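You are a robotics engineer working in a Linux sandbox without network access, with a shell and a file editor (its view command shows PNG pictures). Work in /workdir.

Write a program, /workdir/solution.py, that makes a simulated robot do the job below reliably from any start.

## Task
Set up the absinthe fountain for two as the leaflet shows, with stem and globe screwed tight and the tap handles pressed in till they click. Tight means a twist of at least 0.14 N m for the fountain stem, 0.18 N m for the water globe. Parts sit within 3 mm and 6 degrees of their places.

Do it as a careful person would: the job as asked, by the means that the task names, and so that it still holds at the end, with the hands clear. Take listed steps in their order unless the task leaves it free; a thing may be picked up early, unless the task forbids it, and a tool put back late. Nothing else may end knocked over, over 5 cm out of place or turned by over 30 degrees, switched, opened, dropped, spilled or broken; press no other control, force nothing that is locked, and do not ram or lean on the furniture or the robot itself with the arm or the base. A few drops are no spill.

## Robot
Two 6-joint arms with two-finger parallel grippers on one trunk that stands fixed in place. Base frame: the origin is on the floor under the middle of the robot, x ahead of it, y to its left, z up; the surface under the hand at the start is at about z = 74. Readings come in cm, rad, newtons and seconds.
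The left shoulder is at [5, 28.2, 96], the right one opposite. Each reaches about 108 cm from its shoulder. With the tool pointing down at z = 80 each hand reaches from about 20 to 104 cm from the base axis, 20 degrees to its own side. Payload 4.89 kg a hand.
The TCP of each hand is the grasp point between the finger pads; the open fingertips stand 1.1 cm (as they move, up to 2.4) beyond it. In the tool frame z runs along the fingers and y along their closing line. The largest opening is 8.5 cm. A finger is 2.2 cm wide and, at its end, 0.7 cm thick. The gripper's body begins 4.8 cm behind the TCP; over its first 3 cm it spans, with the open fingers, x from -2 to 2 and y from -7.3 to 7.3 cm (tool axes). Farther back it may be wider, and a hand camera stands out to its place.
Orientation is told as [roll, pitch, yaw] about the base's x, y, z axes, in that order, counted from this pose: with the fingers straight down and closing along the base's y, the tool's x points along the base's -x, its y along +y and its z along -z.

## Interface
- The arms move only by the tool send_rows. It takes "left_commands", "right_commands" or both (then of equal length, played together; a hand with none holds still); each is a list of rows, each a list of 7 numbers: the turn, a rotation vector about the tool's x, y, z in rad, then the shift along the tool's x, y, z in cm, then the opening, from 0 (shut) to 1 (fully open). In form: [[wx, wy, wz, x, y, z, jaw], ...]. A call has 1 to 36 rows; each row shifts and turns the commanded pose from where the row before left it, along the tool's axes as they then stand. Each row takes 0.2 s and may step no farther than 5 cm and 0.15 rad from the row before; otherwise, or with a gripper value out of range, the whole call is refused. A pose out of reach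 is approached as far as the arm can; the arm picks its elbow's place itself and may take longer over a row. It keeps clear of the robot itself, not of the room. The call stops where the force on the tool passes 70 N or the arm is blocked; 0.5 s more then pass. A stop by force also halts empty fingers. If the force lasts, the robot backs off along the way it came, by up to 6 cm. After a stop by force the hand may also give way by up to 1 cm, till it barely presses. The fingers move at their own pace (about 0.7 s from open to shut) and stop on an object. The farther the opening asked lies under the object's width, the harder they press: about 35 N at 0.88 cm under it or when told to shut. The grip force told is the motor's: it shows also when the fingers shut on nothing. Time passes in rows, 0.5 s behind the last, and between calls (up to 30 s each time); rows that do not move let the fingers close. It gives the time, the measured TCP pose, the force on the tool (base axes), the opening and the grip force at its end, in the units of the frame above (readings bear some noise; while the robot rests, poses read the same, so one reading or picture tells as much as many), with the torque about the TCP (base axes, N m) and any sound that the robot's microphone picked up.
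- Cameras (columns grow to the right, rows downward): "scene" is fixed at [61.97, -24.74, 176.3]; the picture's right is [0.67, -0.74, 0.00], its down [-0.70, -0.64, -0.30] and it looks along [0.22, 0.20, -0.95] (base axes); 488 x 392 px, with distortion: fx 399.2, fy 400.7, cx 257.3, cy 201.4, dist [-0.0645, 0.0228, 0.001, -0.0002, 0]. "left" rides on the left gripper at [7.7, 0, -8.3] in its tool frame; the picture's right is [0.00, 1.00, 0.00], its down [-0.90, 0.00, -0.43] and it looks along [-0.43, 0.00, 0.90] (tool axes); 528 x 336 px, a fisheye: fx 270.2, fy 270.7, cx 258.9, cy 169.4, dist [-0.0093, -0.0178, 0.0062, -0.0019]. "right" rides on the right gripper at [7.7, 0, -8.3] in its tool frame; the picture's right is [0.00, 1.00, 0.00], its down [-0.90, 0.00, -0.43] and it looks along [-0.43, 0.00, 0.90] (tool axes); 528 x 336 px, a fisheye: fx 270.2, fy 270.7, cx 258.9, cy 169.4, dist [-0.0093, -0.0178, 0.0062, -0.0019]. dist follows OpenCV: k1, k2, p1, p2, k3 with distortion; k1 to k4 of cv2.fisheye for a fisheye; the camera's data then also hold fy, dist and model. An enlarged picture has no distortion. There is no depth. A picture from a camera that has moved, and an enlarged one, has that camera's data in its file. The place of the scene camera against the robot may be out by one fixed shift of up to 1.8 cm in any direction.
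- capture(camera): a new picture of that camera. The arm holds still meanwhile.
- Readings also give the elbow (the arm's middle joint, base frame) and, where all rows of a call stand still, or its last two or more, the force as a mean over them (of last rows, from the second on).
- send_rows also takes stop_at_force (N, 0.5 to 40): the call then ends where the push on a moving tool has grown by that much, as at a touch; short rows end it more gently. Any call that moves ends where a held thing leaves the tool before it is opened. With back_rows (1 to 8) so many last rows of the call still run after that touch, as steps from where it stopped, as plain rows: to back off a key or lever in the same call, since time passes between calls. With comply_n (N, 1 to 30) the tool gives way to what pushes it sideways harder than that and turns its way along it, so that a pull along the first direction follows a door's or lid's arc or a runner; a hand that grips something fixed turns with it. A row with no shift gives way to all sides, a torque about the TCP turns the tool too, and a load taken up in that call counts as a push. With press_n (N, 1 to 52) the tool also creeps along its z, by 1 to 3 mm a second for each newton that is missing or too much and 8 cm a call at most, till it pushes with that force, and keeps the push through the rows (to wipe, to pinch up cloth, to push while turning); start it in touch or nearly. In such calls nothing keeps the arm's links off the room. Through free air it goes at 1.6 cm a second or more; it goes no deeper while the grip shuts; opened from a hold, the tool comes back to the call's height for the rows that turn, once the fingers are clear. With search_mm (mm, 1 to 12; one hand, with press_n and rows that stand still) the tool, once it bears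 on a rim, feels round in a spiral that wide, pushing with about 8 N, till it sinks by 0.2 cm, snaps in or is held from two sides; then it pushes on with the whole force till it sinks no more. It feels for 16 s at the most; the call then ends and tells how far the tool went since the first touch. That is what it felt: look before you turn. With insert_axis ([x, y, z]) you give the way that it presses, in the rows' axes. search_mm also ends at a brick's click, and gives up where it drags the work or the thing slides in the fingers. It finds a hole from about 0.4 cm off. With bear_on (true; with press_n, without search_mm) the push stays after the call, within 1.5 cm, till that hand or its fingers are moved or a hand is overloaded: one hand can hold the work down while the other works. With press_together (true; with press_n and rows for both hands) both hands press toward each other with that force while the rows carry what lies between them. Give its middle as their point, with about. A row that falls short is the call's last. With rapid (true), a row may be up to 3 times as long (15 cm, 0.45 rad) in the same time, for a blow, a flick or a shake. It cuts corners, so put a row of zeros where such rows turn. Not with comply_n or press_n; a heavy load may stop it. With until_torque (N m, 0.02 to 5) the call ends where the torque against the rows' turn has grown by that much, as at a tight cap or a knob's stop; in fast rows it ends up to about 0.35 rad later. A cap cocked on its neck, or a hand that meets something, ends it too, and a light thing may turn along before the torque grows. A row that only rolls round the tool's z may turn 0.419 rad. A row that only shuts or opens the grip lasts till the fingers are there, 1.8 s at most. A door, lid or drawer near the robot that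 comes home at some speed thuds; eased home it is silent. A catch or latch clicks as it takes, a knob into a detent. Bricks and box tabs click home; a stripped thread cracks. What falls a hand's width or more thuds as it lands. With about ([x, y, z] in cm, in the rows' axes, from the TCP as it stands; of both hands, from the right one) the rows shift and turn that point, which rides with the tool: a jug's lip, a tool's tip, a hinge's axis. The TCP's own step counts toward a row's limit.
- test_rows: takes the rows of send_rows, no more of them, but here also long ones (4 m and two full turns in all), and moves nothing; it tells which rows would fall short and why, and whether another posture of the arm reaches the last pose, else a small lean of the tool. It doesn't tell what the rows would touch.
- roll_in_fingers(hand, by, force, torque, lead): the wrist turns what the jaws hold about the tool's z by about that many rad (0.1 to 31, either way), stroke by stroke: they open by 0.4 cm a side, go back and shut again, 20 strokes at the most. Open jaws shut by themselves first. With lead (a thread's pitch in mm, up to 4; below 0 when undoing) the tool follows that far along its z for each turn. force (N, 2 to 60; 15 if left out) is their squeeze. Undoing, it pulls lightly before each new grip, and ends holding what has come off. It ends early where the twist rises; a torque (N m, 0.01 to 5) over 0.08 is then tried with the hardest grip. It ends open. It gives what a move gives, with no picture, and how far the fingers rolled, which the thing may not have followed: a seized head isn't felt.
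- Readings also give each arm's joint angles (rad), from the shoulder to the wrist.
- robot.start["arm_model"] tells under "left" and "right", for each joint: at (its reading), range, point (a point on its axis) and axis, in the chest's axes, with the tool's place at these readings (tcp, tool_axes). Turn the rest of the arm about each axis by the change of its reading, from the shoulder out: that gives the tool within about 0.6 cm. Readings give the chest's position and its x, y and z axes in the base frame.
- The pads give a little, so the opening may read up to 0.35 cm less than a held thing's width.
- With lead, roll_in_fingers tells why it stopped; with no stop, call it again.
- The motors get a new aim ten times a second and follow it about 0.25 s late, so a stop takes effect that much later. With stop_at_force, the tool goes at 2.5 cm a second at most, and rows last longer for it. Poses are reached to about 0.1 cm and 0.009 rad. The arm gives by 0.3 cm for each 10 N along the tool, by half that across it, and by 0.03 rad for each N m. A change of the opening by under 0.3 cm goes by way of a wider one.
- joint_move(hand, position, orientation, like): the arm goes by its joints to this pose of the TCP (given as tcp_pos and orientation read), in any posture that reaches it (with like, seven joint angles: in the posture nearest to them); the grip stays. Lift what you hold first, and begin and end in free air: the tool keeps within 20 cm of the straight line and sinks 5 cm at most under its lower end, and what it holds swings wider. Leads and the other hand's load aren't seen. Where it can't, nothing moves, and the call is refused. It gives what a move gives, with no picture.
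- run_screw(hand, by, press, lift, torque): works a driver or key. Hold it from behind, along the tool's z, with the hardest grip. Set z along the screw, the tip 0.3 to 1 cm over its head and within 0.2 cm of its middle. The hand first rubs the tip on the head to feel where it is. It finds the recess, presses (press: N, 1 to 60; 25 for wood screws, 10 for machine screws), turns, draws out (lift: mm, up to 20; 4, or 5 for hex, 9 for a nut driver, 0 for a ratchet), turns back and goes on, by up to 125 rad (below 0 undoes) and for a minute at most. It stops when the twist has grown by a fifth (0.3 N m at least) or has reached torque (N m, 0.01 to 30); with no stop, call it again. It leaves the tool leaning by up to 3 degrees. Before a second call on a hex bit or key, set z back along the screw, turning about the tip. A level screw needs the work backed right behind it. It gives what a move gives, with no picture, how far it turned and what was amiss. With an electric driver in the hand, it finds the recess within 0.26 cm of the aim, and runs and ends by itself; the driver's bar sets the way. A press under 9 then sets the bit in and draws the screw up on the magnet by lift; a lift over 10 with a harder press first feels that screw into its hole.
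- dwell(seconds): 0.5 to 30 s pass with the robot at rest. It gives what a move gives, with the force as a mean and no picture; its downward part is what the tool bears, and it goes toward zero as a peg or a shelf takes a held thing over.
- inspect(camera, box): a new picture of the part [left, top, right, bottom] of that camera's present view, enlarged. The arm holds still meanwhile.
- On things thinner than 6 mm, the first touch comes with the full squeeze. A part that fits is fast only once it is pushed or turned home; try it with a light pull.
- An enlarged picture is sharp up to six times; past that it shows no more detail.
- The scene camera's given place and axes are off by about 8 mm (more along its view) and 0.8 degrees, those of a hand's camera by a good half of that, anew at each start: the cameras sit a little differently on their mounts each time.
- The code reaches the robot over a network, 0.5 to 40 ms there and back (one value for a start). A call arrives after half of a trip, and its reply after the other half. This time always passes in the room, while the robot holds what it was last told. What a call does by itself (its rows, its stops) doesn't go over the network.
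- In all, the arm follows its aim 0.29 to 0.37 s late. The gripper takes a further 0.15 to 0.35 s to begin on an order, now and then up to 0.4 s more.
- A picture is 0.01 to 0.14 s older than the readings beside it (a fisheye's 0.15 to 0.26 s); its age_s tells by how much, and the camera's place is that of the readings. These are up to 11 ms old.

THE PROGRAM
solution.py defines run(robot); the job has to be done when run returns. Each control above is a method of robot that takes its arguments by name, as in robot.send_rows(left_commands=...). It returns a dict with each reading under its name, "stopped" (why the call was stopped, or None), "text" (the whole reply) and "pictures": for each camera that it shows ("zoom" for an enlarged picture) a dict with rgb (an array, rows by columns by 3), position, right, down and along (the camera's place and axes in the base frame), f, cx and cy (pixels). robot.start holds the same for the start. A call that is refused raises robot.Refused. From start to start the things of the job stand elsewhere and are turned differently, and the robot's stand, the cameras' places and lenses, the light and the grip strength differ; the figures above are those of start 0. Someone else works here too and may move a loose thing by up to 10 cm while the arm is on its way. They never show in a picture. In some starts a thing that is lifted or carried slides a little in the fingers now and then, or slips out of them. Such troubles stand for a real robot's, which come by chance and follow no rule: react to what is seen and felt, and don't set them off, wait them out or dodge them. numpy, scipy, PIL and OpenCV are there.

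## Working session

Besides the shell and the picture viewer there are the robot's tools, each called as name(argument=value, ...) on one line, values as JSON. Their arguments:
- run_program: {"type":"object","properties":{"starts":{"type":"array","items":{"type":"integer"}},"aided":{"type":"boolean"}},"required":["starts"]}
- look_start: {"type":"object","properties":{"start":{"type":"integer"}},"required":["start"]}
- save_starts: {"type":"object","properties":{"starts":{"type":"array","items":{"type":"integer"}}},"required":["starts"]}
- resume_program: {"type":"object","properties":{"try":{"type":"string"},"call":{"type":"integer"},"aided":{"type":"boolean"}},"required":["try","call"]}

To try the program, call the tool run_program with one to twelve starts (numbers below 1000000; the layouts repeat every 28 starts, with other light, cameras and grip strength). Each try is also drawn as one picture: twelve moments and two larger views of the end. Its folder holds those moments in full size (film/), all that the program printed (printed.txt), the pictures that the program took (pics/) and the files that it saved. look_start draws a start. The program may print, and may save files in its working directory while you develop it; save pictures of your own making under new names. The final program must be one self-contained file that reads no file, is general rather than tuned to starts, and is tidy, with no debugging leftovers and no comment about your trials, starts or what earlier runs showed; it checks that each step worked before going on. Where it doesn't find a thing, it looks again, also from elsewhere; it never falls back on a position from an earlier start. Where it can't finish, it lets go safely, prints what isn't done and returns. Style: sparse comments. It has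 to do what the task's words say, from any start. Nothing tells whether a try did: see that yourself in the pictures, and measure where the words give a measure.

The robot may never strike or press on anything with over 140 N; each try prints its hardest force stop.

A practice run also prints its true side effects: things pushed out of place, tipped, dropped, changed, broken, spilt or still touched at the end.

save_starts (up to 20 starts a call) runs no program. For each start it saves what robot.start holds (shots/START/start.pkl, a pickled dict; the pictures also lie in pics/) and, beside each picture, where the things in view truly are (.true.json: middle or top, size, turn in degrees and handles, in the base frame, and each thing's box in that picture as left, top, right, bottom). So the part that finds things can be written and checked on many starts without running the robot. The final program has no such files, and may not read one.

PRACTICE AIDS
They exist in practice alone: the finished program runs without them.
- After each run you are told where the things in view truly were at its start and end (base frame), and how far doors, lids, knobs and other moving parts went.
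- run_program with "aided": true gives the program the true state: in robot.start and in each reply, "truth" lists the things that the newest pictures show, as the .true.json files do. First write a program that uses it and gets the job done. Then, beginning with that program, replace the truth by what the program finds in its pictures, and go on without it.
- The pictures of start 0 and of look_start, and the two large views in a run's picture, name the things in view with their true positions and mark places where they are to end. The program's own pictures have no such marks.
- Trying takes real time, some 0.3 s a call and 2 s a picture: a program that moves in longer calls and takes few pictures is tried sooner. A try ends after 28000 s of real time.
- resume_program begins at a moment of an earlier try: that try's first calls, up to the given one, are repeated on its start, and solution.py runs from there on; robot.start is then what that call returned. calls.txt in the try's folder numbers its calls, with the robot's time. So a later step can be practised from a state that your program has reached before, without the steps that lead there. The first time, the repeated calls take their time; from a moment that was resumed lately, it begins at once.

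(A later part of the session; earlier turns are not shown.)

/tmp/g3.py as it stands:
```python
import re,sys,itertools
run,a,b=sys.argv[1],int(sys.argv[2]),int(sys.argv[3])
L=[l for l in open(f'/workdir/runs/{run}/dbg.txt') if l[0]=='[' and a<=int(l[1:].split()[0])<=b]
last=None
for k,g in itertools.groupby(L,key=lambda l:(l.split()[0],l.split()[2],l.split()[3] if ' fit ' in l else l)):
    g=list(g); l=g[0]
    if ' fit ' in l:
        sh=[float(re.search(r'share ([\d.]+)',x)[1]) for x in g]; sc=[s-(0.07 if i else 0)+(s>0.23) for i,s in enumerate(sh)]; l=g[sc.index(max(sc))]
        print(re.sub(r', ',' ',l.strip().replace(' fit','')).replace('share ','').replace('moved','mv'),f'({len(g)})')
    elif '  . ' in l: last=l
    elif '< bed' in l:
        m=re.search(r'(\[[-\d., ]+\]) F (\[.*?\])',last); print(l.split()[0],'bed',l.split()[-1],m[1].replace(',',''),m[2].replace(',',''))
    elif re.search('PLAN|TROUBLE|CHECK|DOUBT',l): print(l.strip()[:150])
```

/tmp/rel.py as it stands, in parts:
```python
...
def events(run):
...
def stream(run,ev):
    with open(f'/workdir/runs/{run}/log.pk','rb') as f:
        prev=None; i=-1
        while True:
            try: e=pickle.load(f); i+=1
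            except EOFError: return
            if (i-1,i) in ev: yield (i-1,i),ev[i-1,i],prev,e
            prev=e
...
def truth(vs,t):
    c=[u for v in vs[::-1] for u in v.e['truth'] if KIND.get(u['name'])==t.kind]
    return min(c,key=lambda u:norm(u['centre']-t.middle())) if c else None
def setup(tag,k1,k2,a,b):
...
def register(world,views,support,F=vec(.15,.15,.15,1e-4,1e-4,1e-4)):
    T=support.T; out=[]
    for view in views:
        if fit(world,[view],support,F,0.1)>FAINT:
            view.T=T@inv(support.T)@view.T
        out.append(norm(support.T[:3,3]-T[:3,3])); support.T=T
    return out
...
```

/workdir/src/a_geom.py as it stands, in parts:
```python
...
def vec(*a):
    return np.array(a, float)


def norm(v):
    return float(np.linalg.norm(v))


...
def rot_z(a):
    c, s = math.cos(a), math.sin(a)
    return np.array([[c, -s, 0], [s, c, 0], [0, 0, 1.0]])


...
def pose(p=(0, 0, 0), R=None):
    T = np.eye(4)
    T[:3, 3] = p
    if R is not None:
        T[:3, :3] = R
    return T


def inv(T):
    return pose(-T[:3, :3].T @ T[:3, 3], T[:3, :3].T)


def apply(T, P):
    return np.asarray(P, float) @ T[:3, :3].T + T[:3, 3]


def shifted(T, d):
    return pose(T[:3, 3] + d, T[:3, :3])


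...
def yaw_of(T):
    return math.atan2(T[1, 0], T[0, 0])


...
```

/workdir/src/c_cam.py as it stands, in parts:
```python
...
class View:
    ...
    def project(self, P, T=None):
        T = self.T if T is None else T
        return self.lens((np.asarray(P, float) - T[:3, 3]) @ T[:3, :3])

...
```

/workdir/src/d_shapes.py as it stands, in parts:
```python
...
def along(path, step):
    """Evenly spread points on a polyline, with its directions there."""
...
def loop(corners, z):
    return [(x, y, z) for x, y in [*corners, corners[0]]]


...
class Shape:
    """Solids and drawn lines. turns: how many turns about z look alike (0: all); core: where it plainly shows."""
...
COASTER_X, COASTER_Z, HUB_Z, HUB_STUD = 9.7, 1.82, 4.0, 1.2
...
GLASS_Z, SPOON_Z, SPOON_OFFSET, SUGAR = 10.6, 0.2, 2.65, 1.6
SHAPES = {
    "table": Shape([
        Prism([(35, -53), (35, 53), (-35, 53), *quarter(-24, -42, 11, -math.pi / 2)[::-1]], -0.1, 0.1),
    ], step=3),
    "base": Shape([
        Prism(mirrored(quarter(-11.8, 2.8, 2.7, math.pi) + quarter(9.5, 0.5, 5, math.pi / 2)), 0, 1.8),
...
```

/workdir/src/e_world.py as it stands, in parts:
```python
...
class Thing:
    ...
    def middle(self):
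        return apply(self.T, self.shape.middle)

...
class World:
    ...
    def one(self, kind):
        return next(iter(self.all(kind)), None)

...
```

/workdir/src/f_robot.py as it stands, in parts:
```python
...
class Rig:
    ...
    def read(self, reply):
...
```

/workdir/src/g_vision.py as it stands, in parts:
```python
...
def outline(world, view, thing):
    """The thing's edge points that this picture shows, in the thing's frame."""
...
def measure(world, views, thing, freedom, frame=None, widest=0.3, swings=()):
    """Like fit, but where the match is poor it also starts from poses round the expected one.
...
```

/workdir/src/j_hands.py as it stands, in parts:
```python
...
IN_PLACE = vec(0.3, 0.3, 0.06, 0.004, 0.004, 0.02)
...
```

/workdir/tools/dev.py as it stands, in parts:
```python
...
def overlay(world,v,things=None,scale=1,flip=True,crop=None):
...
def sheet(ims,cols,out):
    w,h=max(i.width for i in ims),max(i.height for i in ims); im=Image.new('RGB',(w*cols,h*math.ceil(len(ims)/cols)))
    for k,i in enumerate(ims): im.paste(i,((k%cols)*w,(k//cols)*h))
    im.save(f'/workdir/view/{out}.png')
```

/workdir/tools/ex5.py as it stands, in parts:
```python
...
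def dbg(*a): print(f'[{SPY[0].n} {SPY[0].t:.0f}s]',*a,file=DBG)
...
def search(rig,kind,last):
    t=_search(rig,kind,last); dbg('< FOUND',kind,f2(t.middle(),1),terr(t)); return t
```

```bash
cd /workdir; export OMP_NUM_THREADS=1; cp -r src /tmp/src_bak_0600; cat > /tmp/rel2.py <<'E'
exec(open('/tmp/rel.py').read().split("if __name__")[0])
RUNS='016_start9 016_start13 016_start14 016_start15 016_start16 016_start18 014_start3 014_start5 014_start7 013_start0 013_start4 013_start10 013_start17'.split()
def bench(kinds,variants,runs=RUNS,show=0.2):
    R=collections.defaultdict(list)
    for run in runs:
        ev={k:v for k,v in events(run).items() if (v[2] if v[0]=='check' else v[1]) in kinds}
        ev={k:v for k,v in ev.items() if v[0]=='check' or (k[0]-2,k[1]-2) in ev}
        for idx,(tag,k1,k2),a,b in stream(run,ev):
            rows=[]
            for name,(prep,reg) in variants.items():
                prep()
                vs,w,t,s,fr,frame=setup(tag,k1,k2,a,b)
                if min(norm(v.T[:3,3]-t.middle()) for v in vs)>40: break
                ut,us=truth(vs,t),truth(vs,s)
                if ut is None or us is None: break
                t.T=shifted(t.T,np.random.default_rng(idx[0]).normal(0,[.08,.08,.02]))
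                measure(w,vs,s,IN_PLACE,widest=0.2)
                if reg: register(w,vs,s)
                sh=measure(w,vs,t,fr,frame,widest=0.25)
                e=(t.middle()-ut['centre'])-(s.middle()-us['centre'])
                yaw=yaw_of(w.one('base').T)
                rows.append(np.r_[rot_z(-yaw)@e,sh])
            if len(rows)==len(variants):
                R[t.kind,tag].append(rows)
                if max(norm(r[:2]) for r in rows)>show: print(run,idx,tag,t.kind,*[r.round(2) for r in rows],flush=True)
    for k,v in R.items():
        v=np.array(v)
        for j,name in enumerate(variants):
            print(k,len(v),name.ljust(10),'mean',v[:,j].mean(0),'rms',np.sqrt((v[:,j,:3]**2).mean(0)),'max',np.hypot(*v[:,j,:2].T).max().round(2))
E
cat > /tmp/b1.py <<'E'
exec(open('/tmp/rel2.py').read())
old=SHAPES['spoon']
class P2(Prism):
    def edges(self,eye,step): return [along(loop(self.corners,z),step) for z in (self.z0,self.z1)]
c=old.solids[0].corners
new=Shape([P2(c,0,SPOON_Z)],old.lines,step=0.45)
def use(s): return lambda: SHAPES.__setitem__('spoon',s)
bench([sys.argv[1]],{'old':(use(old),0),'old+reg':(use(old),1),'two':(use(new),0),'two+reg':(use(new),1)})
E
(timeout 570 python /tmp/b1.py spoon > /tmp/o1 2>&1 &  timeout 570 python /tmp/b1.py sugar > /tmp/o2 2>&1; wait); cat /tmp/o1 /tmp/o2
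```

```text
016_start14 (195, 196) check spoon [ 0.06 -0.18 -0.06  0.68] [ 0.06 -0.09 -0.09  0.69] [ 0.06 -0.24 -0.07  0.63] [ 0.06 -0.16 -0.1   0.64]
016_start14 (287, 288) measure_load spoon [ 0.03 -0.36 -0.    0.47] [ 0.03 -0.04 -0.1   0.58] [ 0.03  0.01 -0.05  0.53] [ 0.03  0.01 -0.05  0.49]
016_start14 (289, 290) check spoon [ 0.04 -0.14 -0.06  0.67] [ 0.04 -0.04 -0.1   0.69] [ 0.05 -0.23 -0.07  0.61] [ 0.04 -0.14 -0.1   0.62]
016_start16 (236, 237) measure_load spoon [-0.03  0.34 -0.04  0.51] [-0.03  0.36 -0.07  0.51] [-0.04  0.29 -0.11  0.5 ] [-0.04  0.26 -0.12  0.52]
016_start16 (238, 239) check spoon [ 0.04  0.21 -0.08  0.67] [ 0.04  0.24 -0.06  0.64] [ 0.04  0.21 -0.09  0.69] [ 0.04  0.14 -0.1   0.71]
013_start0 (162, 163) measure_load spoon [ 0.05  0.26 -0.19  0.49] [ 0.05  0.32 -0.19  0.49] [ 0.05 -0.07 -0.13  0.56] [ 0.05  0.03 -0.16  0.55]
013_start4 (164, 165) measure_load spoon [ 0.08 -0.23 -0.01  0.54] [ 0.06 -0.21  0.01  0.56] [ 0.08 -0.19 -0.04  0.53] [ 0.07 -0.15 -0.03  0.55]
013_start4 (166, 167) check spoon [ 0.02 -0.19 -0.05  0.67] [ 0.01 -0.14 -0.07  0.68] [ 0.03 -0.23 -0.1   0.63] [ 0.02 -0.19 -0.09  0.63]
013_start10 (193, 194) measure_load spoon [ 0.02 -0.06 -0.08  0.54] [ 0.03 -0.31 -0.07  0.42] [ 0.02 -0.24 -0.07  0.49] [ 0.02 -0.1  -0.09  0.47]
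013_start17 (264, 265) measure_load spoon [-0.03  0.21 -0.19  0.5 ] [-0.04  0.23 -0.22  0.49] [-0.04  0.25 -0.2   0.53] [-0.04  0.28 -0.23  0.5 ]
('spoon', 'measure_load') 30 old        mean [ 0.009 -0.003 -0.081  0.535] rms [0.051 0.142 0.116] max 0.36
('spoon', 'measure_load') 30 old+reg    mean [ 0.01   0.013 -0.092  0.529] rms [0.055 0.138 0.126] max 0.36
('spoon', 'measure_load') 30 two        mean [ 0.008 -0.003 -0.105  0.542] rms [0.053 0.107 0.124] max 0.3
('spoon', 'measure_load') 30 two+reg    mean [ 0.01   0.013 -0.114  0.532] rms [0.055 0.091 0.135] max 0.29
('spoon', 'check') 36 old        mean [ 0.021 -0.023 -0.084  0.633] rms [0.043 0.093 0.09 ] max 0.22
('spoon', 'check') 36 old+reg    mean [ 0.02   0.003 -0.083  0.631] rms [0.042 0.081 0.09 ] max 0.25
('spoon', 'check') 36 two        mean [ 0.018 -0.029 -0.118  0.621] rms [0.042 0.099 0.121] max 0.25
('spoon', 'check') 36 two+reg    mean [ 0.019 -0.014 -0.115  0.617] rms [0.041 0.074 0.119] max 0.19
016_start9 (181, 182) measure_load sugar [ 0.21 -0.06  0.07  0.45] [ 0.21 -0.01  0.06  0.44] [0.09 0.01 0.11 0.45] [0.09 0.   0.11 0.45]
016_start13 (185, 186) measure_load sugar [-0.03 -0.22 -0.02  0.48] [-0.02 -0.22 -0.02  0.47] [ 0.03 -0.27  0.07  0.48] [ 0.03 -0.26  0.06  0.46]
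016_start13 (198, 199) measure_load sugar [-0.09 -0.55  0.08  0.48] [-0.05 -0.07 -0.02  0.39] [-0.07 -0.57  0.16  0.48] [-0.06 -0.51  0.13  0.47]
('sugar', 'measure_load') 30 old        mean [-0.002 -0.035  0.108  0.54 ] rms [0.075 0.132 0.126] max 0.56
('sugar', 'measure_load') 30 old+reg    mean [ 0.007 -0.031  0.103  0.527] rms [0.069 0.081 0.121] max 0.22
('sugar', 'measure_load') 30 two        mean [-0.008 -0.027  0.159  0.54 ] rms [0.062 0.134 0.171] max 0.58
('sugar', 'measure_load') 30 two+reg    mean [-0.002 -0.028  0.148  0.531] rms [0.06  0.125 0.158] max 0.52
('sugar', 'check') 36 old        mean [-0.005 -0.017  0.023  0.559] rms [0.038 0.06  0.033] max 0.15
('sugar', 'check') 36 old+reg    mean [-0.004 -0.027  0.024  0.562] rms [0.04  0.059 0.034] max 0.15
('sugar', 'check') 36 two        mean [-0.005 -0.012  0.07   0.56 ] rms [0.039 0.05  0.072] max 0.12
('sugar', 'check') 36 two+reg    mean [-0.003 -0.019  0.074  0.565] rms [0.036 0.05  0.076] max 0.11
```

```bash
cd /workdir; export OMP_NUM_THREADS=1; cat > /tmp/t1.py <<'E'
exec(open('/tmp/rel2.py').read())
old=SHAPES['spoon']
class P2(Prism):
    def edges(self,eye,step): return [along(loop(self.corners,z),step) for z in (self.z0,self.z1)]
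SHAPES['spoon']=Shape([P2(old.solids[0].corners,0,SPOON_Z)],old.lines,step=0.45)
ims=[]
def crop(w,v,t,things,S=4,H=460,W=950):
    im=Image.fromarray(v.rgb).resize((int(v.size[0]*S),int(v.size[1]*S)),Image.BICUBIC); d=ImageDraw.Draw(im)
    for th in things:
        for u in (v.project(apply(th.T,outline(w,v,th)[0]))+0.5)*S: d.ellipse([u[0]-1,u[1]-1,u[0]+1,u[1]+1],fill=(255,0,255))
    c=(v.project(apply(t.T,(-2.5,0,0)))+.5)*S
    return im.crop([c[0]-W/2,c[1]-H/2-50,c[0]+W/2,c[1]+H/2+50])
for run,key in (('016_start16',(238,239)),('016_start14',(195,196)),('013_start4',(166,167))):
  ev=events(run)
  for idx,(tag,k1,k2),a,b in stream(run,{key:ev[key]}):
    vs,w,t,s,fr,frame=setup(tag,k1,k2,a,b)
    measure(w,vs,s,IN_PLACE,widest=0.2); register(w,vs,s); measure(w,vs,t,fr,frame,widest=.25)
    print(t.middle(),truth(vs,t)['centre'],s.middle(),truth(vs,s)['centre'],[v.T[:3,3] for v in vs])
    ims+=[crop(w,v,t,[s,t],S=3.5) for v in vs]
sheet(ims,2,'s14')
E
timeout 200 python /tmp/t1.py
```

```text
[93.232 18.12  86.422] [93.3, 18.1, 86.5] [90.367 18.08  81.123] [90.3, 18.1, 81.1] [array([71.179, 18.5  , 95.912]), array([ 72.581, -16.465, 103.022])]
[65.549 -4.967 86.484] [65.6, -5.1, 86.5] [65.506 -7.424 81.182] [65.5, -7.4, 81.1] [array([65.884, 12.257, 97.818]), array([35.927, -5.099, 99.973])]
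[73.396 -5.234 86.37 ] [73.4, -5.3, 86.5] [73.413 -7.999 81.076] [73.4, -7.9, 81.1] [array([73.083, 13.931, 95.225]), array([43.601, -4.756, 99.377])]
```

View /workdir/view/s14.png

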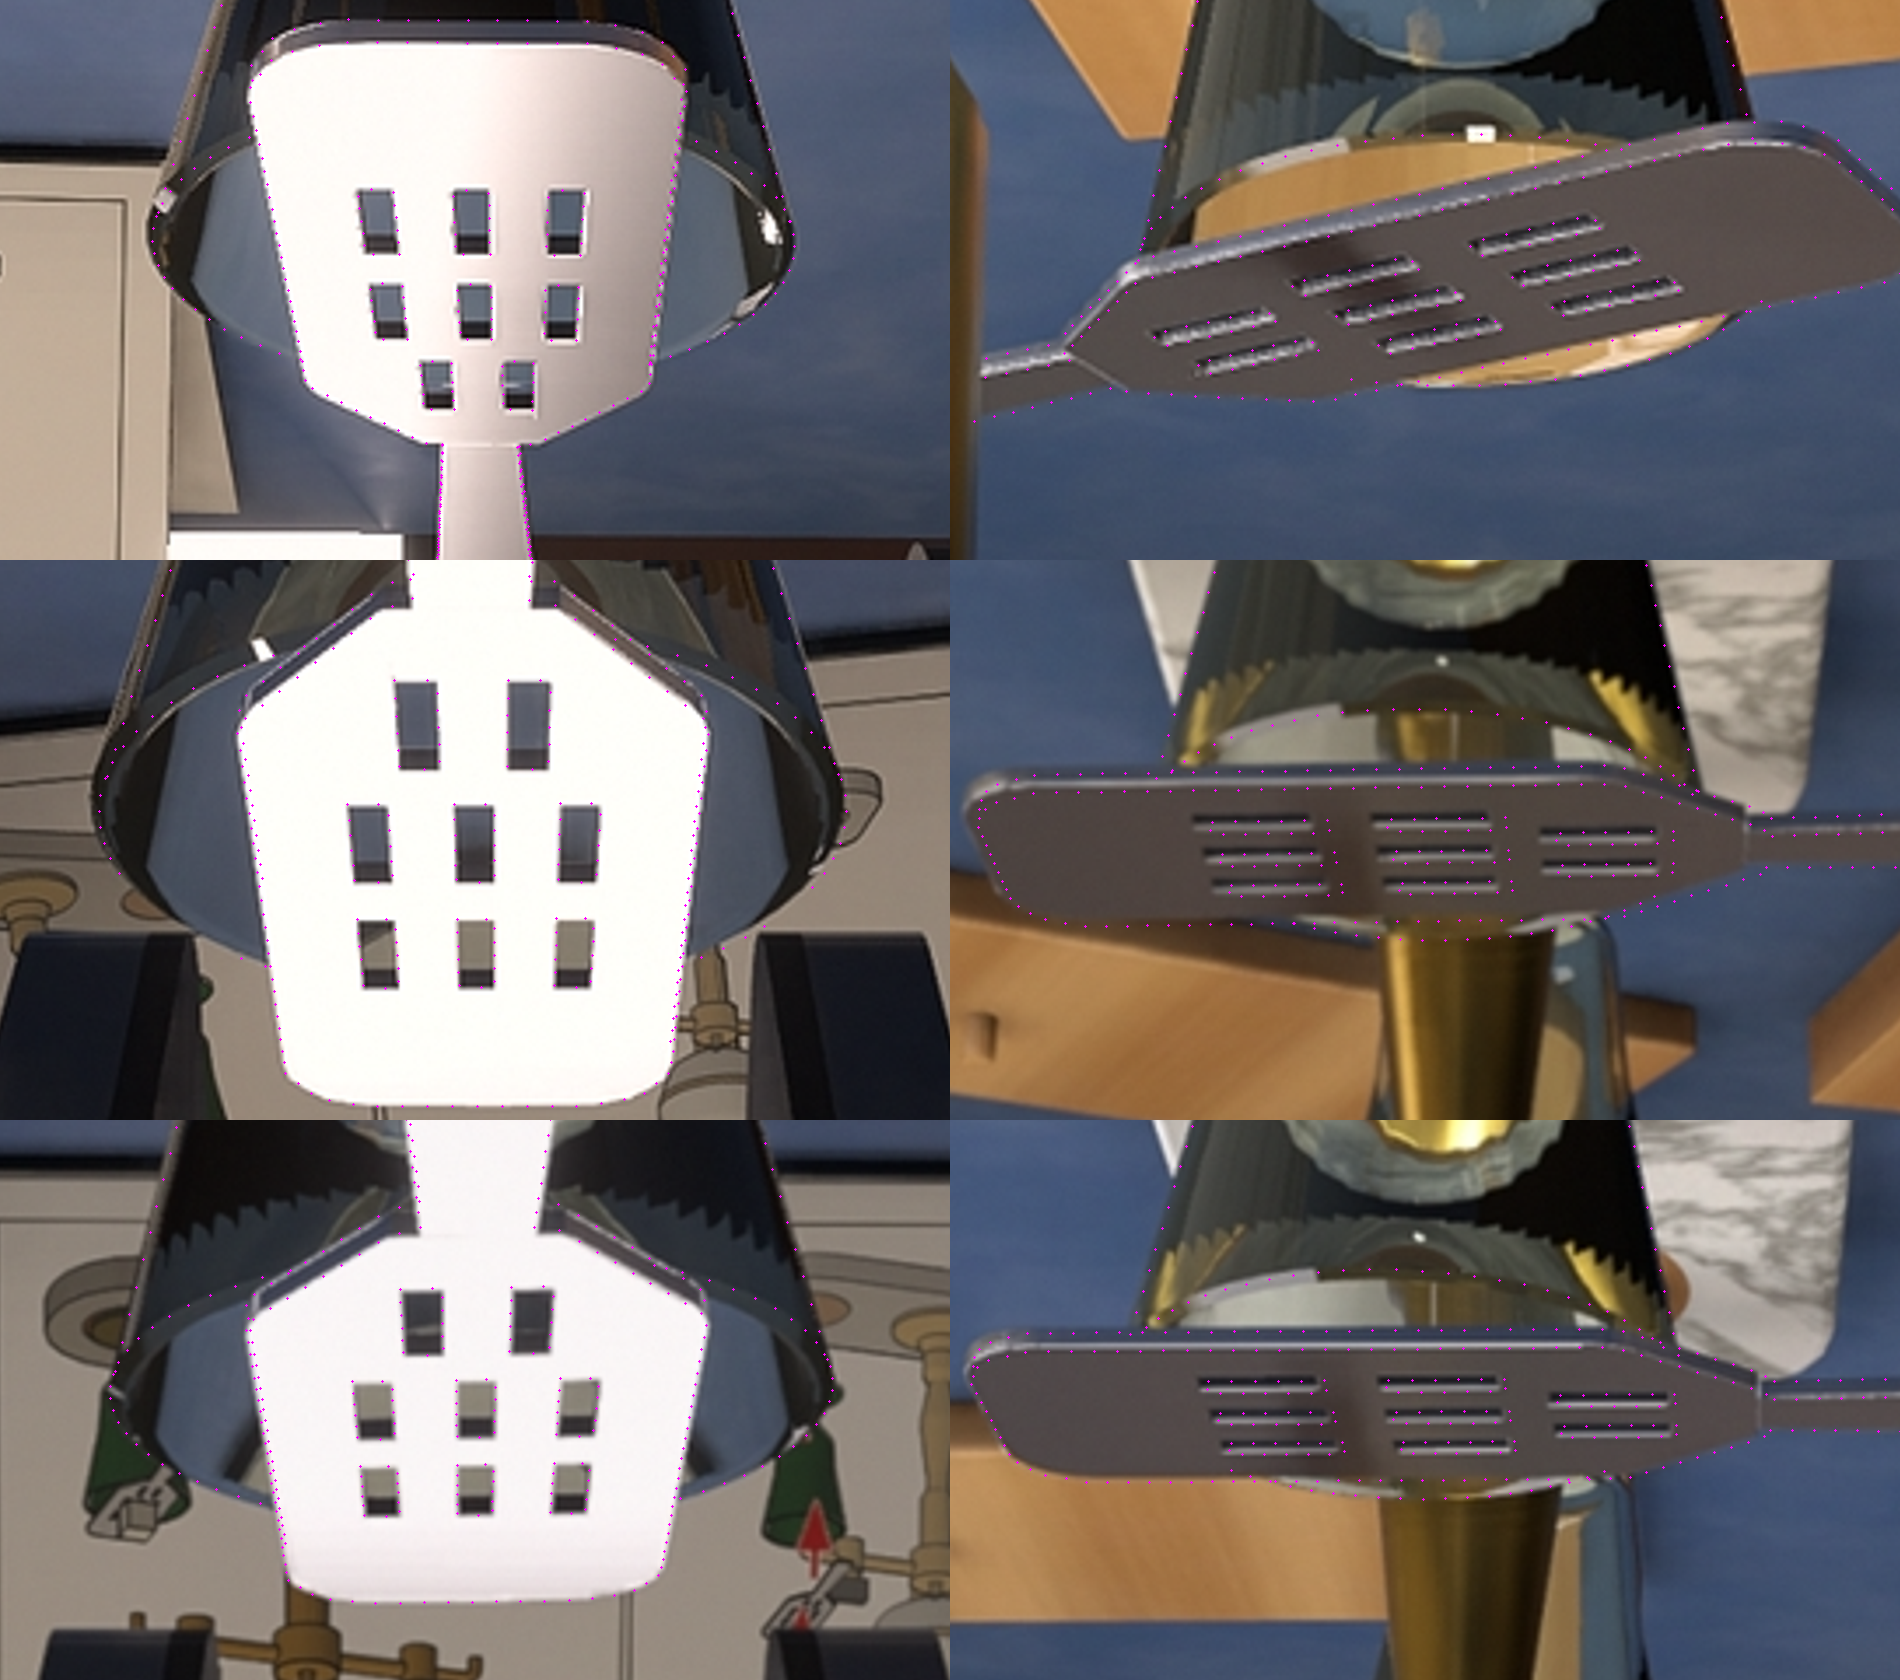

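```bash
cd /workdir; export OMP_NUM_THREADS=1; cat > /tmp/b2.py <<'E'
exec(open('/tmp/rel2.py').read())
old=SHAPES['spoon']
class P2(Prism):
    def edges(self,eye,step): return [along(loop(self.corners,z),step) for z in (self.z0,self.z1)]
two=Shape([P2(old.solids[0].corners,0,SPOON_Z)],old.lines,step=0.45)
LOC={'glass':COASTER_Z,'spoon':GLASS_Z,'sugar':SPOON_Z}
V={'old':(old,0,0,0),'old reg':(old,1,0,0),'old reg pin':(old,1,1,0),'two pin':(two,0,1,0),'two reg pin':(two,1,1,0),'two reg pin lvl':(two,1,1,1)}
R=collections.defaultdict(list); kinds=sys.argv[1:]
for run in RUNS:
    ev={k:v for k,v in events(run).items() if v[0]=='check' and v[2] in kinds}
    for idx,(tag,k1,k2),a,b in stream(run,ev):
        rows=[]
        for name,(sp,reg,pin,lvl) in V.items():
            SHAPES['spoon']=sp
            vs,w,t,s,fr,frame=setup(tag,k1,k2,a,b)
            if min(norm(v.T[:3,3]-t.middle()) for v in vs)>40: break
            ut,us=truth(vs,t),truth(vs,s)
            if ut is None or us is None: break
            t.T=shifted(t.T,np.random.default_rng(idx[0]).normal(0,[.08,.08,.0]))
            if lvl: s.T=pose(s.T[:3,3],rot_z(yaw_of(s.T)))
            measure(w,vs,s,IN_PLACE*(1,1,1,.1,.1,1) if lvl else IN_PLACE,widest=0.2)
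            if reg: register(w,vs,s)
            if pin:
                L=inv(s.T)@t.T; t.T=s.T@pose((*L[:2,3],LOC[t.kind]),rot_z(yaw_of(L))); fr=vec(.3,.3,.004,.001,.001,.15)
            sh=measure(w,vs,t,fr,frame,widest=0.25)
            e=(t.middle()-ut['centre'])-(s.middle()-us['centre'])
            rows.append(np.r_[rot_z(-yaw_of(w.one('base').T))@e,sh])
        if len(rows)==len(V):
            R[t.kind].append(rows)
            if max(norm(r[:2]) for r in rows[2:])>0.17: print(run,idx,t.kind,*[r[:2].round(2) for r in rows],flush=True)
for k,v in R.items():
    v=np.array(v)
    for j,name in enumerate(V): print(k,len(v),name.ljust(16),'mean',v[:,j].mean(0),'rms',np.sqrt((v[:,j,:3]**2).mean(0)),'max',np.hypot(*v[:,j,:2].T).max().round(2))
E
(timeout 570 python /tmp/b2.py spoon sugar > /tmp/o1 2>&1 &  timeout 570 python /tmp/b2.py glass > /tmp/o2 2>&1; wait); cat /tmp/o1 /tmp/o2
```

```text
016_start13 (200, 201) sugar [-0.06 -0.04] [-0.05 -0.04] [-0.06 -0.03] [ 0.09 -0.02] [ 0.09 -0.02] [ 0.17 -0.05]
016_start14 (195, 196) spoon [ 0.06 -0.18] [ 0.06 -0.09] [ 0.06 -0.12] [ 0.06 -0.19] [ 0.06 -0.14] [ 0.05 -0.11]
016_start16 (238, 239) spoon [0.03 0.25] [0.04 0.21] [0.04 0.2 ] [0.04 0.23] [0.04 0.18] [0.04 0.14]
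016_start18 (152, 153) spoon [-0.   -0.17] [-0.  -0.1] [-0.   -0.11] [ 0.01 -0.32] [ 0.01 -0.22] [ 0.   -0.18]
014_start5 (173, 174) spoon [ 0.04 -0.18] [ 0.04 -0.16] [ 0.04 -0.14] [ 0.04 -0.23] [ 0.04 -0.15] [ 0.03 -0.15]
013_start4 (166, 167) spoon [ 0.02 -0.18] [ 0.01 -0.13] [ 0.   -0.06] [ 0.03 -0.2 ] [ 0.02 -0.16] [ 0.01 -0.17]
013_start10 (195, 196) spoon [ 0.03 -0.05] [0.03 0.02] [ 0.03 -0.12] [ 0.02 -0.2 ] [ 0.03 -0.13] [ 0.02 -0.12]
spoon 36 old              mean [ 0.021 -0.023 -0.085  0.633] rms [0.043 0.093 0.091] max 0.26
spoon 36 old reg          mean [ 0.021 -0.003 -0.084  0.629] rms [0.042 0.075 0.09 ] max 0.22
spoon 36 old reg pin      mean [ 0.024  0.004 -0.09   0.611] rms [0.044 0.074 0.093] max 0.21
spoon 36 two pin          mean [ 0.023 -0.05  -0.09   0.582] rms [0.051 0.118 0.094] max 0.32
spoon 36 two reg pin      mean [ 0.024 -0.029 -0.09   0.585] rms [0.048 0.085 0.094] max 0.22
spoon 36 two reg pin lvl  mean [ 0.022 -0.026 -0.098  0.603] rms [0.041 0.074 0.099] max 0.18
sugar 36 old              mean [-0.006 -0.017  0.021  0.56 ] rms [0.036 0.059 0.032] max 0.13
sugar 36 old reg          mean [-0.006 -0.026  0.023  0.564] rms [0.039 0.058 0.034] max 0.15
sugar 36 old reg pin      mean [-0.007 -0.043  0.091  0.482] rms [0.048 0.073 0.091] max 0.15
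sugar 36 two pin          mean [-0.005 -0.019  0.094  0.535] rms [0.04  0.053 0.094] max 0.12
sugar 36 two reg pin      mean [-0.003 -0.025  0.094  0.545] rms [0.037 0.054 0.094] max 0.12
sugar 36 two reg pin lvl  mean [ 0.002 -0.023  0.099  0.538] rms [0.043 0.054 0.099] max 0.18
glass 46 old              mean [-0.001  0.034  0.03   0.501] rms [0.054 0.074 0.044] max 0.18
glass 46 old reg          mean [-0.003  0.023  0.038  0.509] rms [0.046 0.066 0.046] max 0.13
glass 46 old reg pin      mean [-0.001  0.026  0.005  0.484] rms [0.052 0.073 0.013] max 0.14
glass 46 two pin          mean [0.    0.033 0.005 0.477] rms [0.057 0.078 0.012] max 0.17
glass 46 two reg pin      mean [-0.001  0.026  0.005  0.484] rms [0.052 0.073 0.013] max 0.14
glass 46 two reg pin lvl  mean [-0.008  0.036  0.02   0.495] rms [0.053 0.062 0.02 ] max 0.14
```

```bash
cd /workdir; export OMP_NUM_THREADS=1; cat > /tmp/b1.py <<'E'
exec(open('/tmp/rel2.py').read())
n=lambda:0
bench(sys.argv[1:],{'old':(n,0),'old+reg':(n,1)},show=0.25)
E
(timeout 570 python /tmp/b1.py stem bar handle > /tmp/o1 2>&1 &  timeout 570 python /tmp/b1.py globe basket lid > /tmp/o2 2>&1; wait); cat /tmp/o1 /tmp/o2
```

```text
014_start7 (43, 44) measure_load bar [-0.02  0.39 -0.03  0.61] [-0.01  0.39 -0.04  0.57]
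013_start10 (82, 83) measure_load handle [-0.29  0.22 -0.15  0.52] [-0.29  0.22 -0.15  0.53]
('stem', 'measure_load') 13 old        mean [0.036 0.034 0.072 0.604] rms [0.057 0.073 0.084] max 0.23
('stem', 'measure_load') 13 old+reg    mean [0.042 0.023 0.068 0.6  ] rms [0.071 0.072 0.076] max 0.19
('stem', 'check') 13 old        mean [0.004 0.024 0.025 0.575] rms [0.023 0.043 0.037] max 0.13
('stem', 'check') 13 old+reg    mean [0.007 0.019 0.01  0.573] rms [0.021 0.027 0.029] max 0.06
('bar', 'measure_load') 16 old        mean [0.037 0.03  0.186 0.527] rms [0.087 0.123 0.205] max 0.39
('bar', 'measure_load') 16 old+reg    mean [0.046 0.023 0.203 0.487] rms [0.097 0.121 0.233] max 0.39
('bar', 'check') 31 old        mean [0.027 0.015 0.201 0.527] rms [0.066 0.066 0.209] max 0.22
('bar', 'check') 31 old+reg    mean [0.022 0.015 0.213 0.527] rms [0.065 0.063 0.224] max 0.21
('handle', 'measure_load') 26 old        mean [-0.037  0.001  0.02   0.462] rms [0.087 0.071 0.063] max 0.37
('handle', 'measure_load') 26 old+reg    mean [-0.038 -0.003  0.017  0.47 ] rms [0.084 0.067 0.059] max 0.37
('handle', 'check') 27 old        mean [ 0.001 -0.002 -0.015  0.518] rms [0.036 0.044 0.026] max 0.1
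('handle', 'check') 27 old+reg    mean [-0.001 -0.002 -0.018  0.521] rms [0.034 0.045 0.028] max 0.09
016_start16 (74, 75) measure_load globe [-0.24  0.13  0.01  0.45] [-0.25  0.13  0.01  0.45]
016_start16 (76, 77) measure_load globe [-0.32  0.12  0.    0.47] [-0.32  0.12  0.01  0.47]
016_start16 (78, 79) measure_load globe [-0.27  0.11  0.03  0.47] [-0.27  0.11  0.03  0.47]
016_start16 (80, 81) measure_load globe [-0.33  0.13  0.04  0.47] [-0.33  0.13  0.04  0.47]
014_start3 (74, 75) measure_load globe [ 0.45 -0.13  0.26  0.45] [ 0.42 -0.1   0.22  0.44]
014_start3 (76, 77) measure_load globe [ 0.5  -0.09  0.2   0.43] [ 0.51 -0.11  0.23  0.43]
014_start3 (78, 79) measure_load globe [ 0.48 -0.18  0.24  0.44] [ 0.49 -0.19  0.26  0.44]
014_start3 (80, 81) measure_load globe [ 0.56 -0.17  0.24  0.43] [ 0.56 -0.17  0.24  0.43]
014_start3 (91, 92) measure_load globe [ 0.27 -0.07  0.13  0.44] [ 0.26 -0.07  0.13  0.44]
014_start3 (93, 94) measure_load globe [ 0.33 -0.13  0.17  0.43] [ 0.33 -0.13  0.17  0.43]
014_start3 (95, 96) measure_load globe [ 0.36 -0.12  0.23  0.44] [ 0.37 -0.13  0.24  0.44]
013_start10 (136, 137) measure_load lid [-0.31 -0.    0.12  0.62] [-0.31 -0.01  0.12  0.61]
013_start10 (138, 139) check lid [-0.15 -0.05  0.12  0.63] [-0.22 -0.12  0.08  0.54]
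('globe', 'measure_load') 23 old        mean [ 0.066 -0.016  0.144  0.462] rms [0.273 0.093 0.174] max 0.58
('globe', 'measure_load') 23 old+reg    mean [ 0.069 -0.011  0.165  0.458] rms [0.279 0.098 0.203] max 0.59
('globe', 'check') 13 old        mean [ 0.009 -0.007  0.138  0.514] rms [0.041 0.041 0.174] max 0.11
('globe', 'check') 13 old+reg    mean [ 0.018 -0.017  0.187  0.507] rms [0.041 0.049 0.237] max 0.12
('basket', 'measure_load') 14 old        mean [0.019 0.045 0.067 0.489] rms [0.071 0.106 0.08 ] max 0.25
('basket', 'measure_load') 14 old+reg    mean [0.01  0.028 0.07  0.492] rms [0.074 0.082 0.08 ] max 0.2
('basket', 'check') 13 old        mean [0.019 0.049 0.003 0.613] rms [0.043 0.073 0.022] max 0.14
('basket', 'check') 13 old+reg    mean [0.009 0.043 0.005 0.635] rms [0.038 0.075 0.016] max 0.14
('lid', 'measure_load') 13 old        mean [-0.055  0.006  0.168  0.583] rms [0.102 0.039 0.172] max 0.31
('lid', 'measure_load') 13 old+reg    mean [-0.051  0.001  0.164  0.593] rms [0.099 0.039 0.168] max 0.31
('lid', 'check') 13 old        mean [-0.048  0.002  0.152  0.586] rms [0.071 0.034 0.153] max 0.16
('lid', 'check') 13 old+reg    mean [-0.049 -0.007  0.147  0.593] rms [0.079 0.045 0.149] max 0.25
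```

```bash
cd /workdir; export OMP_NUM_THREADS=1; python /tmp/g3.py 016_start16 255 435 | cut -c1-140; cat > /tmp/t1.py <<'E'
exec(open('/tmp/rel2.py').read())
ims=[]
for run,key in (('016_start16',(76,77)),('014_start3',(76,77))):
  ev=events(run)
  for idx,(tag,k1,k2),a,b in stream(run,{key:ev[key]}):
    vs,w,t,s,fr,frame=setup(tag,k1,k2,a,b)
    measure(w,vs,s,IN_PLACE,widest=0.2); measure(w,vs,t,fr,frame,widest=.25)
    print(t.middle(),truth(vs,t),s.middle(),truth(vs,s)['centre'],[v.T[:3,3] for v in vs])
    ims+=[overlay(w,v,[s,t],scale=1.8) for v in vs]
sheet(ims,2,'s14')
E
timeout 200 python /tmp/t1.py
```

```text
[260 564s] base [69 70] 0.69 mv [-0.07 -0.01 -0.0] 0.0deg err [-0.03 0.04 -0.0] yaw 0 tilt 0.0/0 (1)
[260 564s] PLAN globe left pitch 54  hold 0 True at [101.7, 38.7, 80.8] wall 793 cpu 82
[262 571s] globe [71] 0.52 mv [-0.2 -0.23 -0.0] 0.2deg err [-0.13 -0.01 0.06] yaw 0 tilt 0.0/0 (1)
[271 594s] globe [72 73] 0.46 mv [0.07 -0.0 -0.31] 0.8deg err [0.02 -0.06 0.05] yaw 0 tilt 0.7/1 (17)
[271 594s] bar [72 73] 0.50 mv [0.05 0.16 0.02] 0.2deg err [0.06 0.16 0.0] yaw -0 tilt 0.1/0 (1)
[278 603s] globe [74 75] 0.45 mv [-0.03 -0.04 0.02] 0.1deg err [-0.08 -0.05 0.01] yaw 0 tilt 0.2/1 (17)
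[278 603s] bar [74 75] 0.49 mv [-0.01 0.03 -0.0] 0.0deg err [0.05 0.19 -0.0] yaw -0 tilt 0.1/0 (9)
[285 bed 1.168 [90.2 8.37 110.3] [-0.8 -0.9 -2.1]
[288 616s] globe [76 77] 0.47 mv [-0.0 0.03 -0.02] 0.2deg err [-0.06 -0.13 0.01] yaw 0 tilt 0.2/1 (17)
[288 616s] bar [76 77] 0.52 mv [0.01 0.01 0.0] 0.0deg err [0.06 0.2 -0.0] yaw -0 tilt 0.1/0 (1)
[294 bed 1.144 [90.23 8.29 110.3] [0.5 0.9 -2.4]
[300 bed 1.153 [90.16 8.33 110.31] [0.3 -0.9 -2.3]
[306 bed 1.135 [90.1 8.32 110.29] [-0.4 -0.6 -3.0]
[311 bed 1.165 [90.19 8.33 110.32] [0.0 0.4 -1.8]
[319 bed 1.144 [90.07 8.23 110.3] [-0.1 0.1 -2.4]
[322 662s] globe [78 79] 0.47 mv [0.0 -0.0 -0.01] 0.1deg err [-0.05 -0.07 0.03] yaw 0 tilt 0.1/0 (17)
[322 662s] bar [78 79] 0.49 mv [-0.0 0.0 -0.0] 0.0deg err [0.05 0.2 -0.0] yaw -0 tilt 0.1/0 (9)
[327 bed 1.128 [90.26 8.5 110.29] [0.1 -0.9 -1.8]
[334 bed 1.149 [90.06 8.27 110.31] [-0.8 0.0 -2.4]
[340 bed 1.139 [90.25 8.17 110.3] [-0.9 -0.5 -1.8]
[346 bed 1.149 [90.19 8.6 110.31] [0.0 -0.3 -1.9]
[351 bed 1.159 [90.06 8.17 110.32] [0.1 0.9 -1.4]
[354 708s] globe [80 81] 0.47 mv [-0.0 -0.01 0.01] 0.1deg err [-0.08 -0.09 0.02] yaw 0 tilt 0.1/0 (17)
[354 708s] bar [80 81] 0.51 mv [-0.0 0.02 0.0] 0.0deg err [0.05 0.22 -0.0] yaw -0 tilt 0.1/0 (1)
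[358 bed 1.176 [90.44 8.54 110.33] [-0.2 0.7 -2.6]
[364 bed 1.154 [89.85 8.54 110.31] [-0.8 0.2 -3.7]
[370 bed 1.155 [90.43 8.2 110.31] [0.3 -0.4 -3.0]
[375 bed 1.155 [90.1 8.66 110.31] [-0.2 0.5 -2.0]
[384 bed 0.565 [90.09 8.03 109.72] [-0.2 -1.2 -2.8]
[ 90.541   8.771 103.313] {'name': 'water globe', 'centre': [90.6, 8.9, 103.3], 'size': [10.2, 10.0, 13.5], 'yaw': -109.0, 'tilt': 1, 'foot_top_z': [96.5, 110.1]} [90.457  8.703 94.099] [90.4, 8.5, 94.1] [array([ 82.643,   0.992, 109.337]), array([ 89.91 , -23.969, 102.077])]
[ 84.976  -3.427 103.354] {'name': 'water globe', 'centre': [85.0, -3.3, 103.3], 'size': [10.2, 10.0, 13.5], 'yaw': -40.0, 'tilt': 0, 'foot_top_z': [96.5, 110.1]} [84.834 -3.503 87.035] [84.8, -3.9, 87.2] [array([ 75.182, -10.722, 108.965]), array([ 84.737, -35.882, 102.251])]
```

View /workdir/view/s14.png

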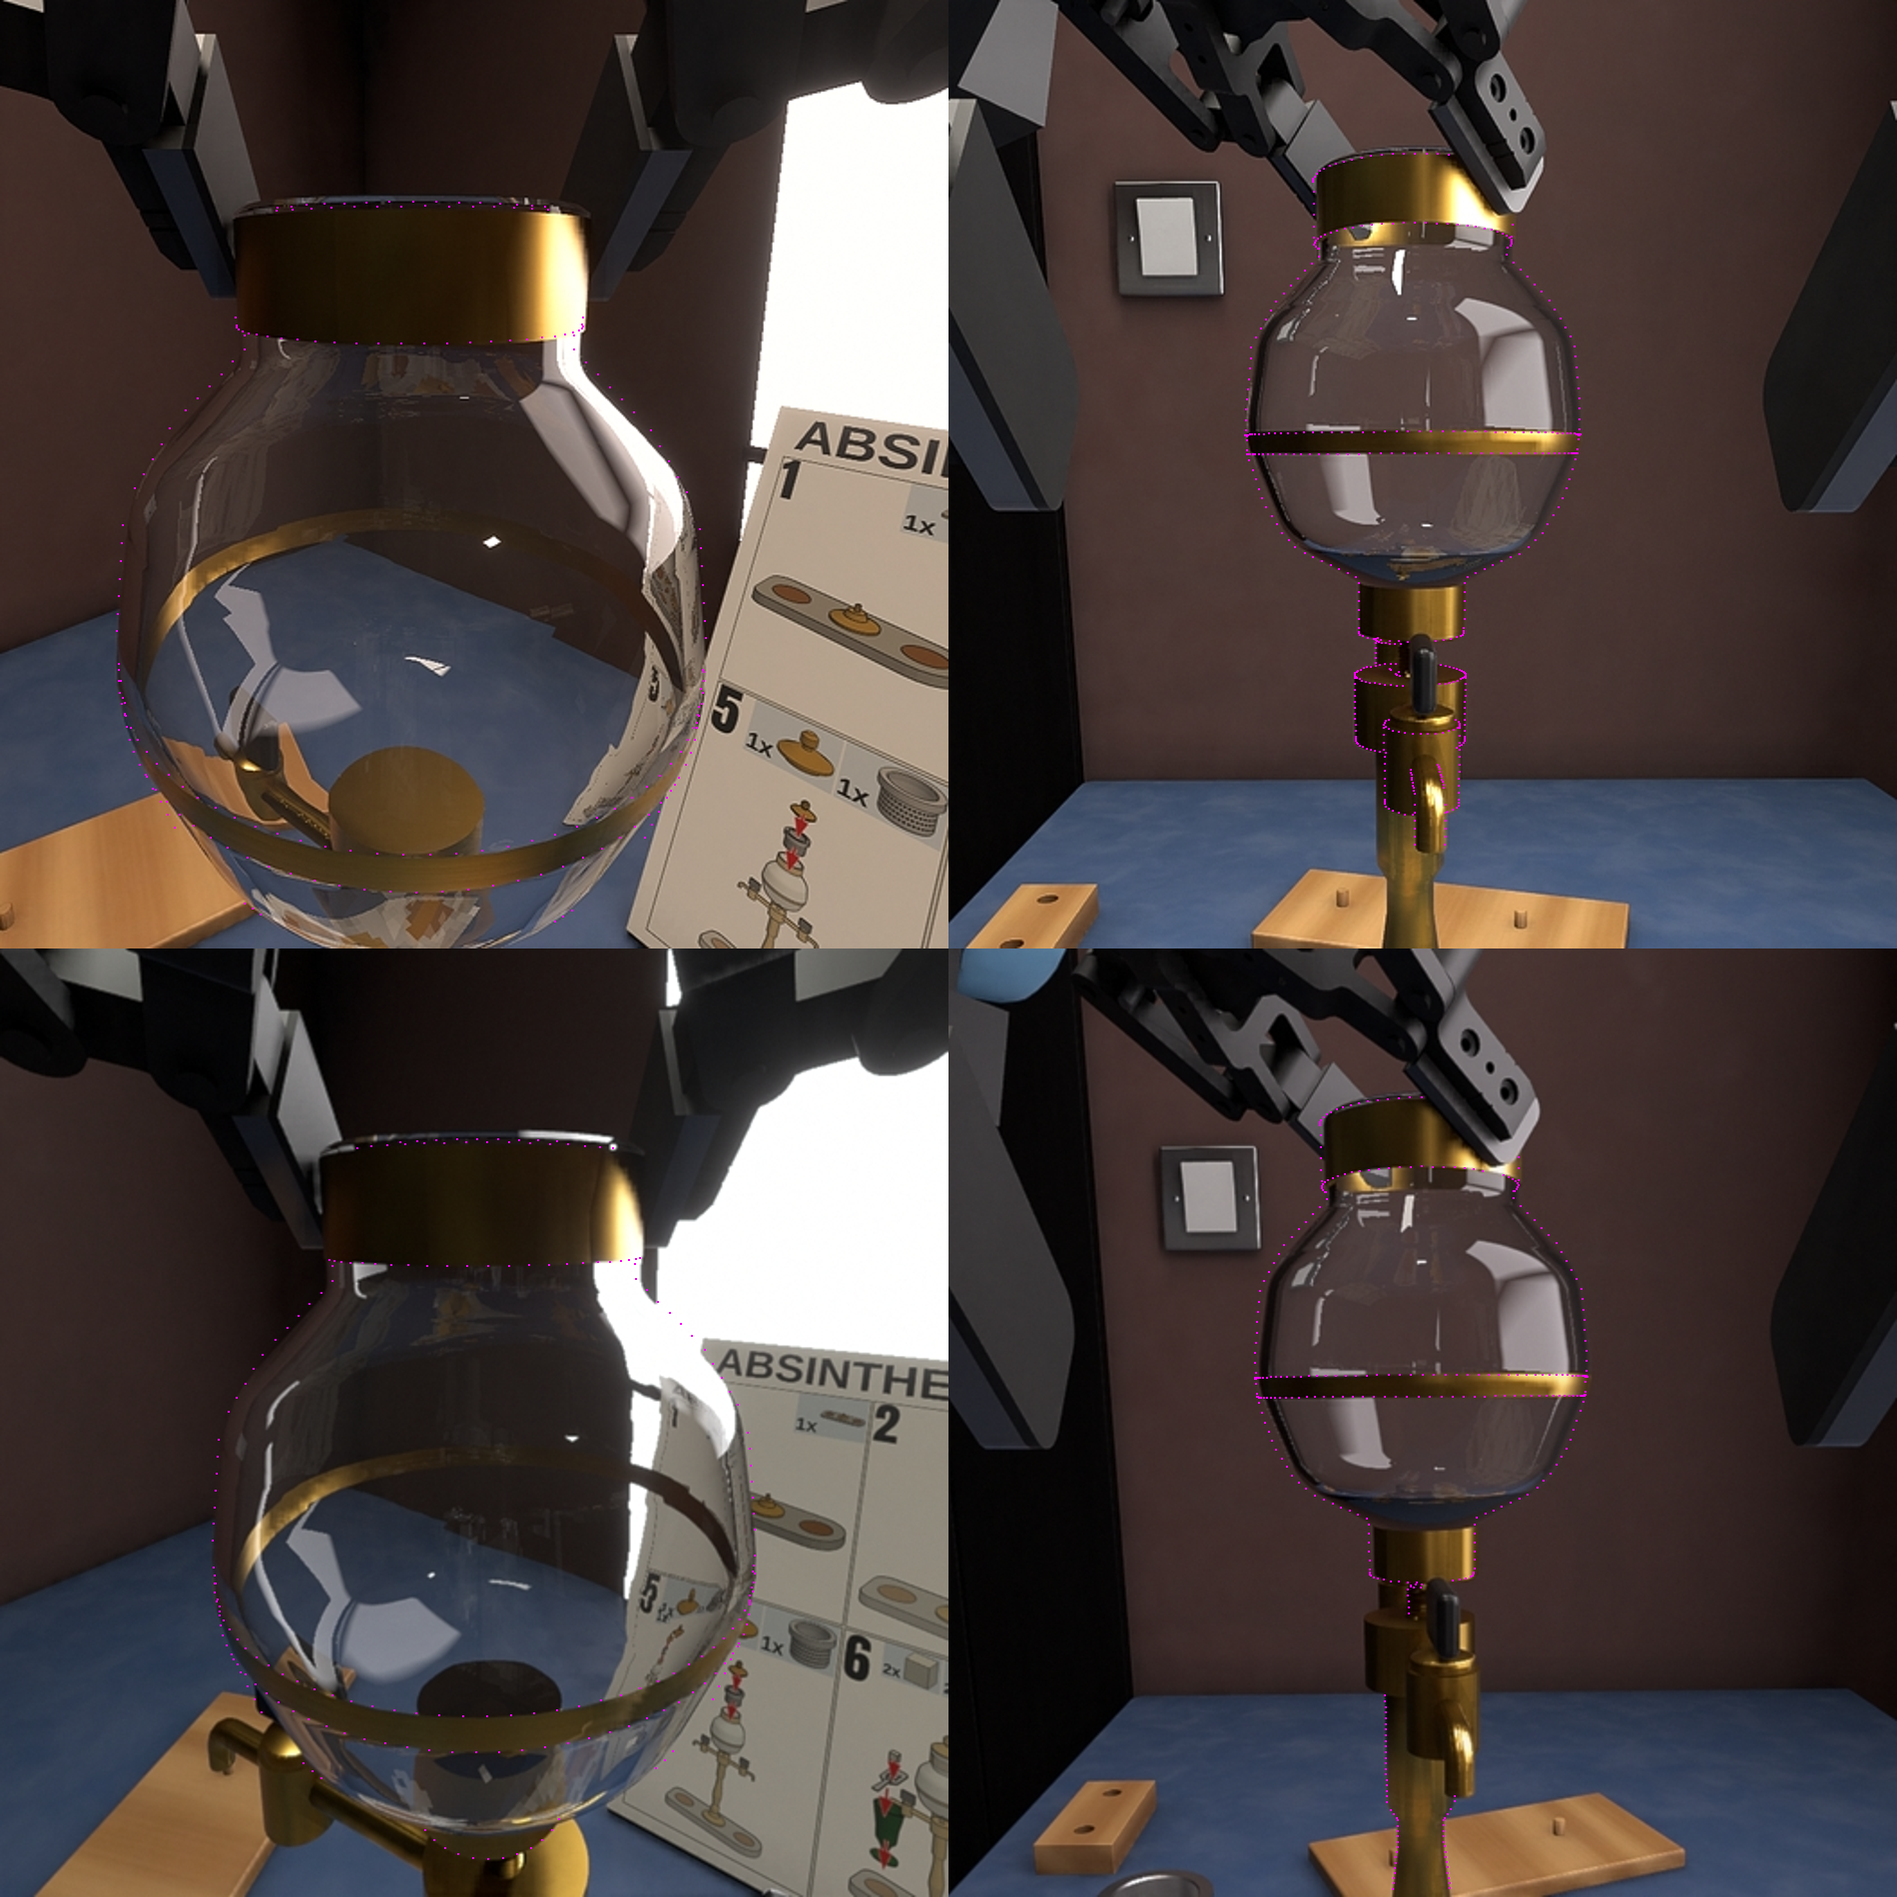

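```bash
cd /workdir; cat > /tmp/pk.py <<'E'
import re,sys,collections
R=collections.defaultdict(list)
for run in sys.argv[1:]:
    kind=None
    for l in open(f'/workdir/runs/{run}/dbg.txt'):
        m=re.search(r'PLAN (\w+)',l)
        if m: kind=m[1]
        if '> put\n' in l: R[kind].append(0)
        if '< bed' in l: R[kind][-1]+=1
for k,v in R.items(): print(k,v)
E
python /tmp/pk.py 016_start{9,13,14,15,16,18} 014_start{3,5,7} 013_start{0,4,10,17}
```

```text
stem [1, 1, 1, 1, 1, 1, 1, 1, 1, 1, 1, 1, 1]
bar [1, 2, 3, 1, 1, 1, 1, 1, 2, 1, 1, 1, 1]
handle [1, 1, 1, 1, 1, 1, 1, 1, 1, 1, 1, 1, 1, 1, 1, 1, 1, 1, 1, 1, 1, 1, 0, 1, 1, 1, 1]
globe [1, 1, 1, 1, 16, 1, 16, 11, 1, 1, 1, 1, 1, 0, 1]
basket [1, 1, 2, 1, 1, 1, 1, 1, 1, 1, 1, 1, 1]
lid [1, 1, 1, 1, 1, 1, 1, 1, 1, 1, 1, 1, 1]
glass [1, 1, 2, 1, 3, 2, 2, 2, 1, 1, 1, 1, 1, 1, 2, 2, 1, 1, 2, 2, 2, 1, 2, 2, 2, 1, 1, 1, 1, 2, 1, 1]
spoon [1, 1, 1, 1, 4, 1, 2, 1, 1, 1, 1, 0, 0, 1, 1, 1, 1, 2, 1, 1, 1, 2, 1, 1, 1, 1, 1, 1, 1, 2, 3, 1]
sugar [1, 1, 2, 1, 1, 3, 1, 1, 1, 2, 1, 1, 1, 2, 1, 2, 1, 2, 1, 2, 1, 1, 1, 3, 1, 1, 1, 1, 1, 1]
```

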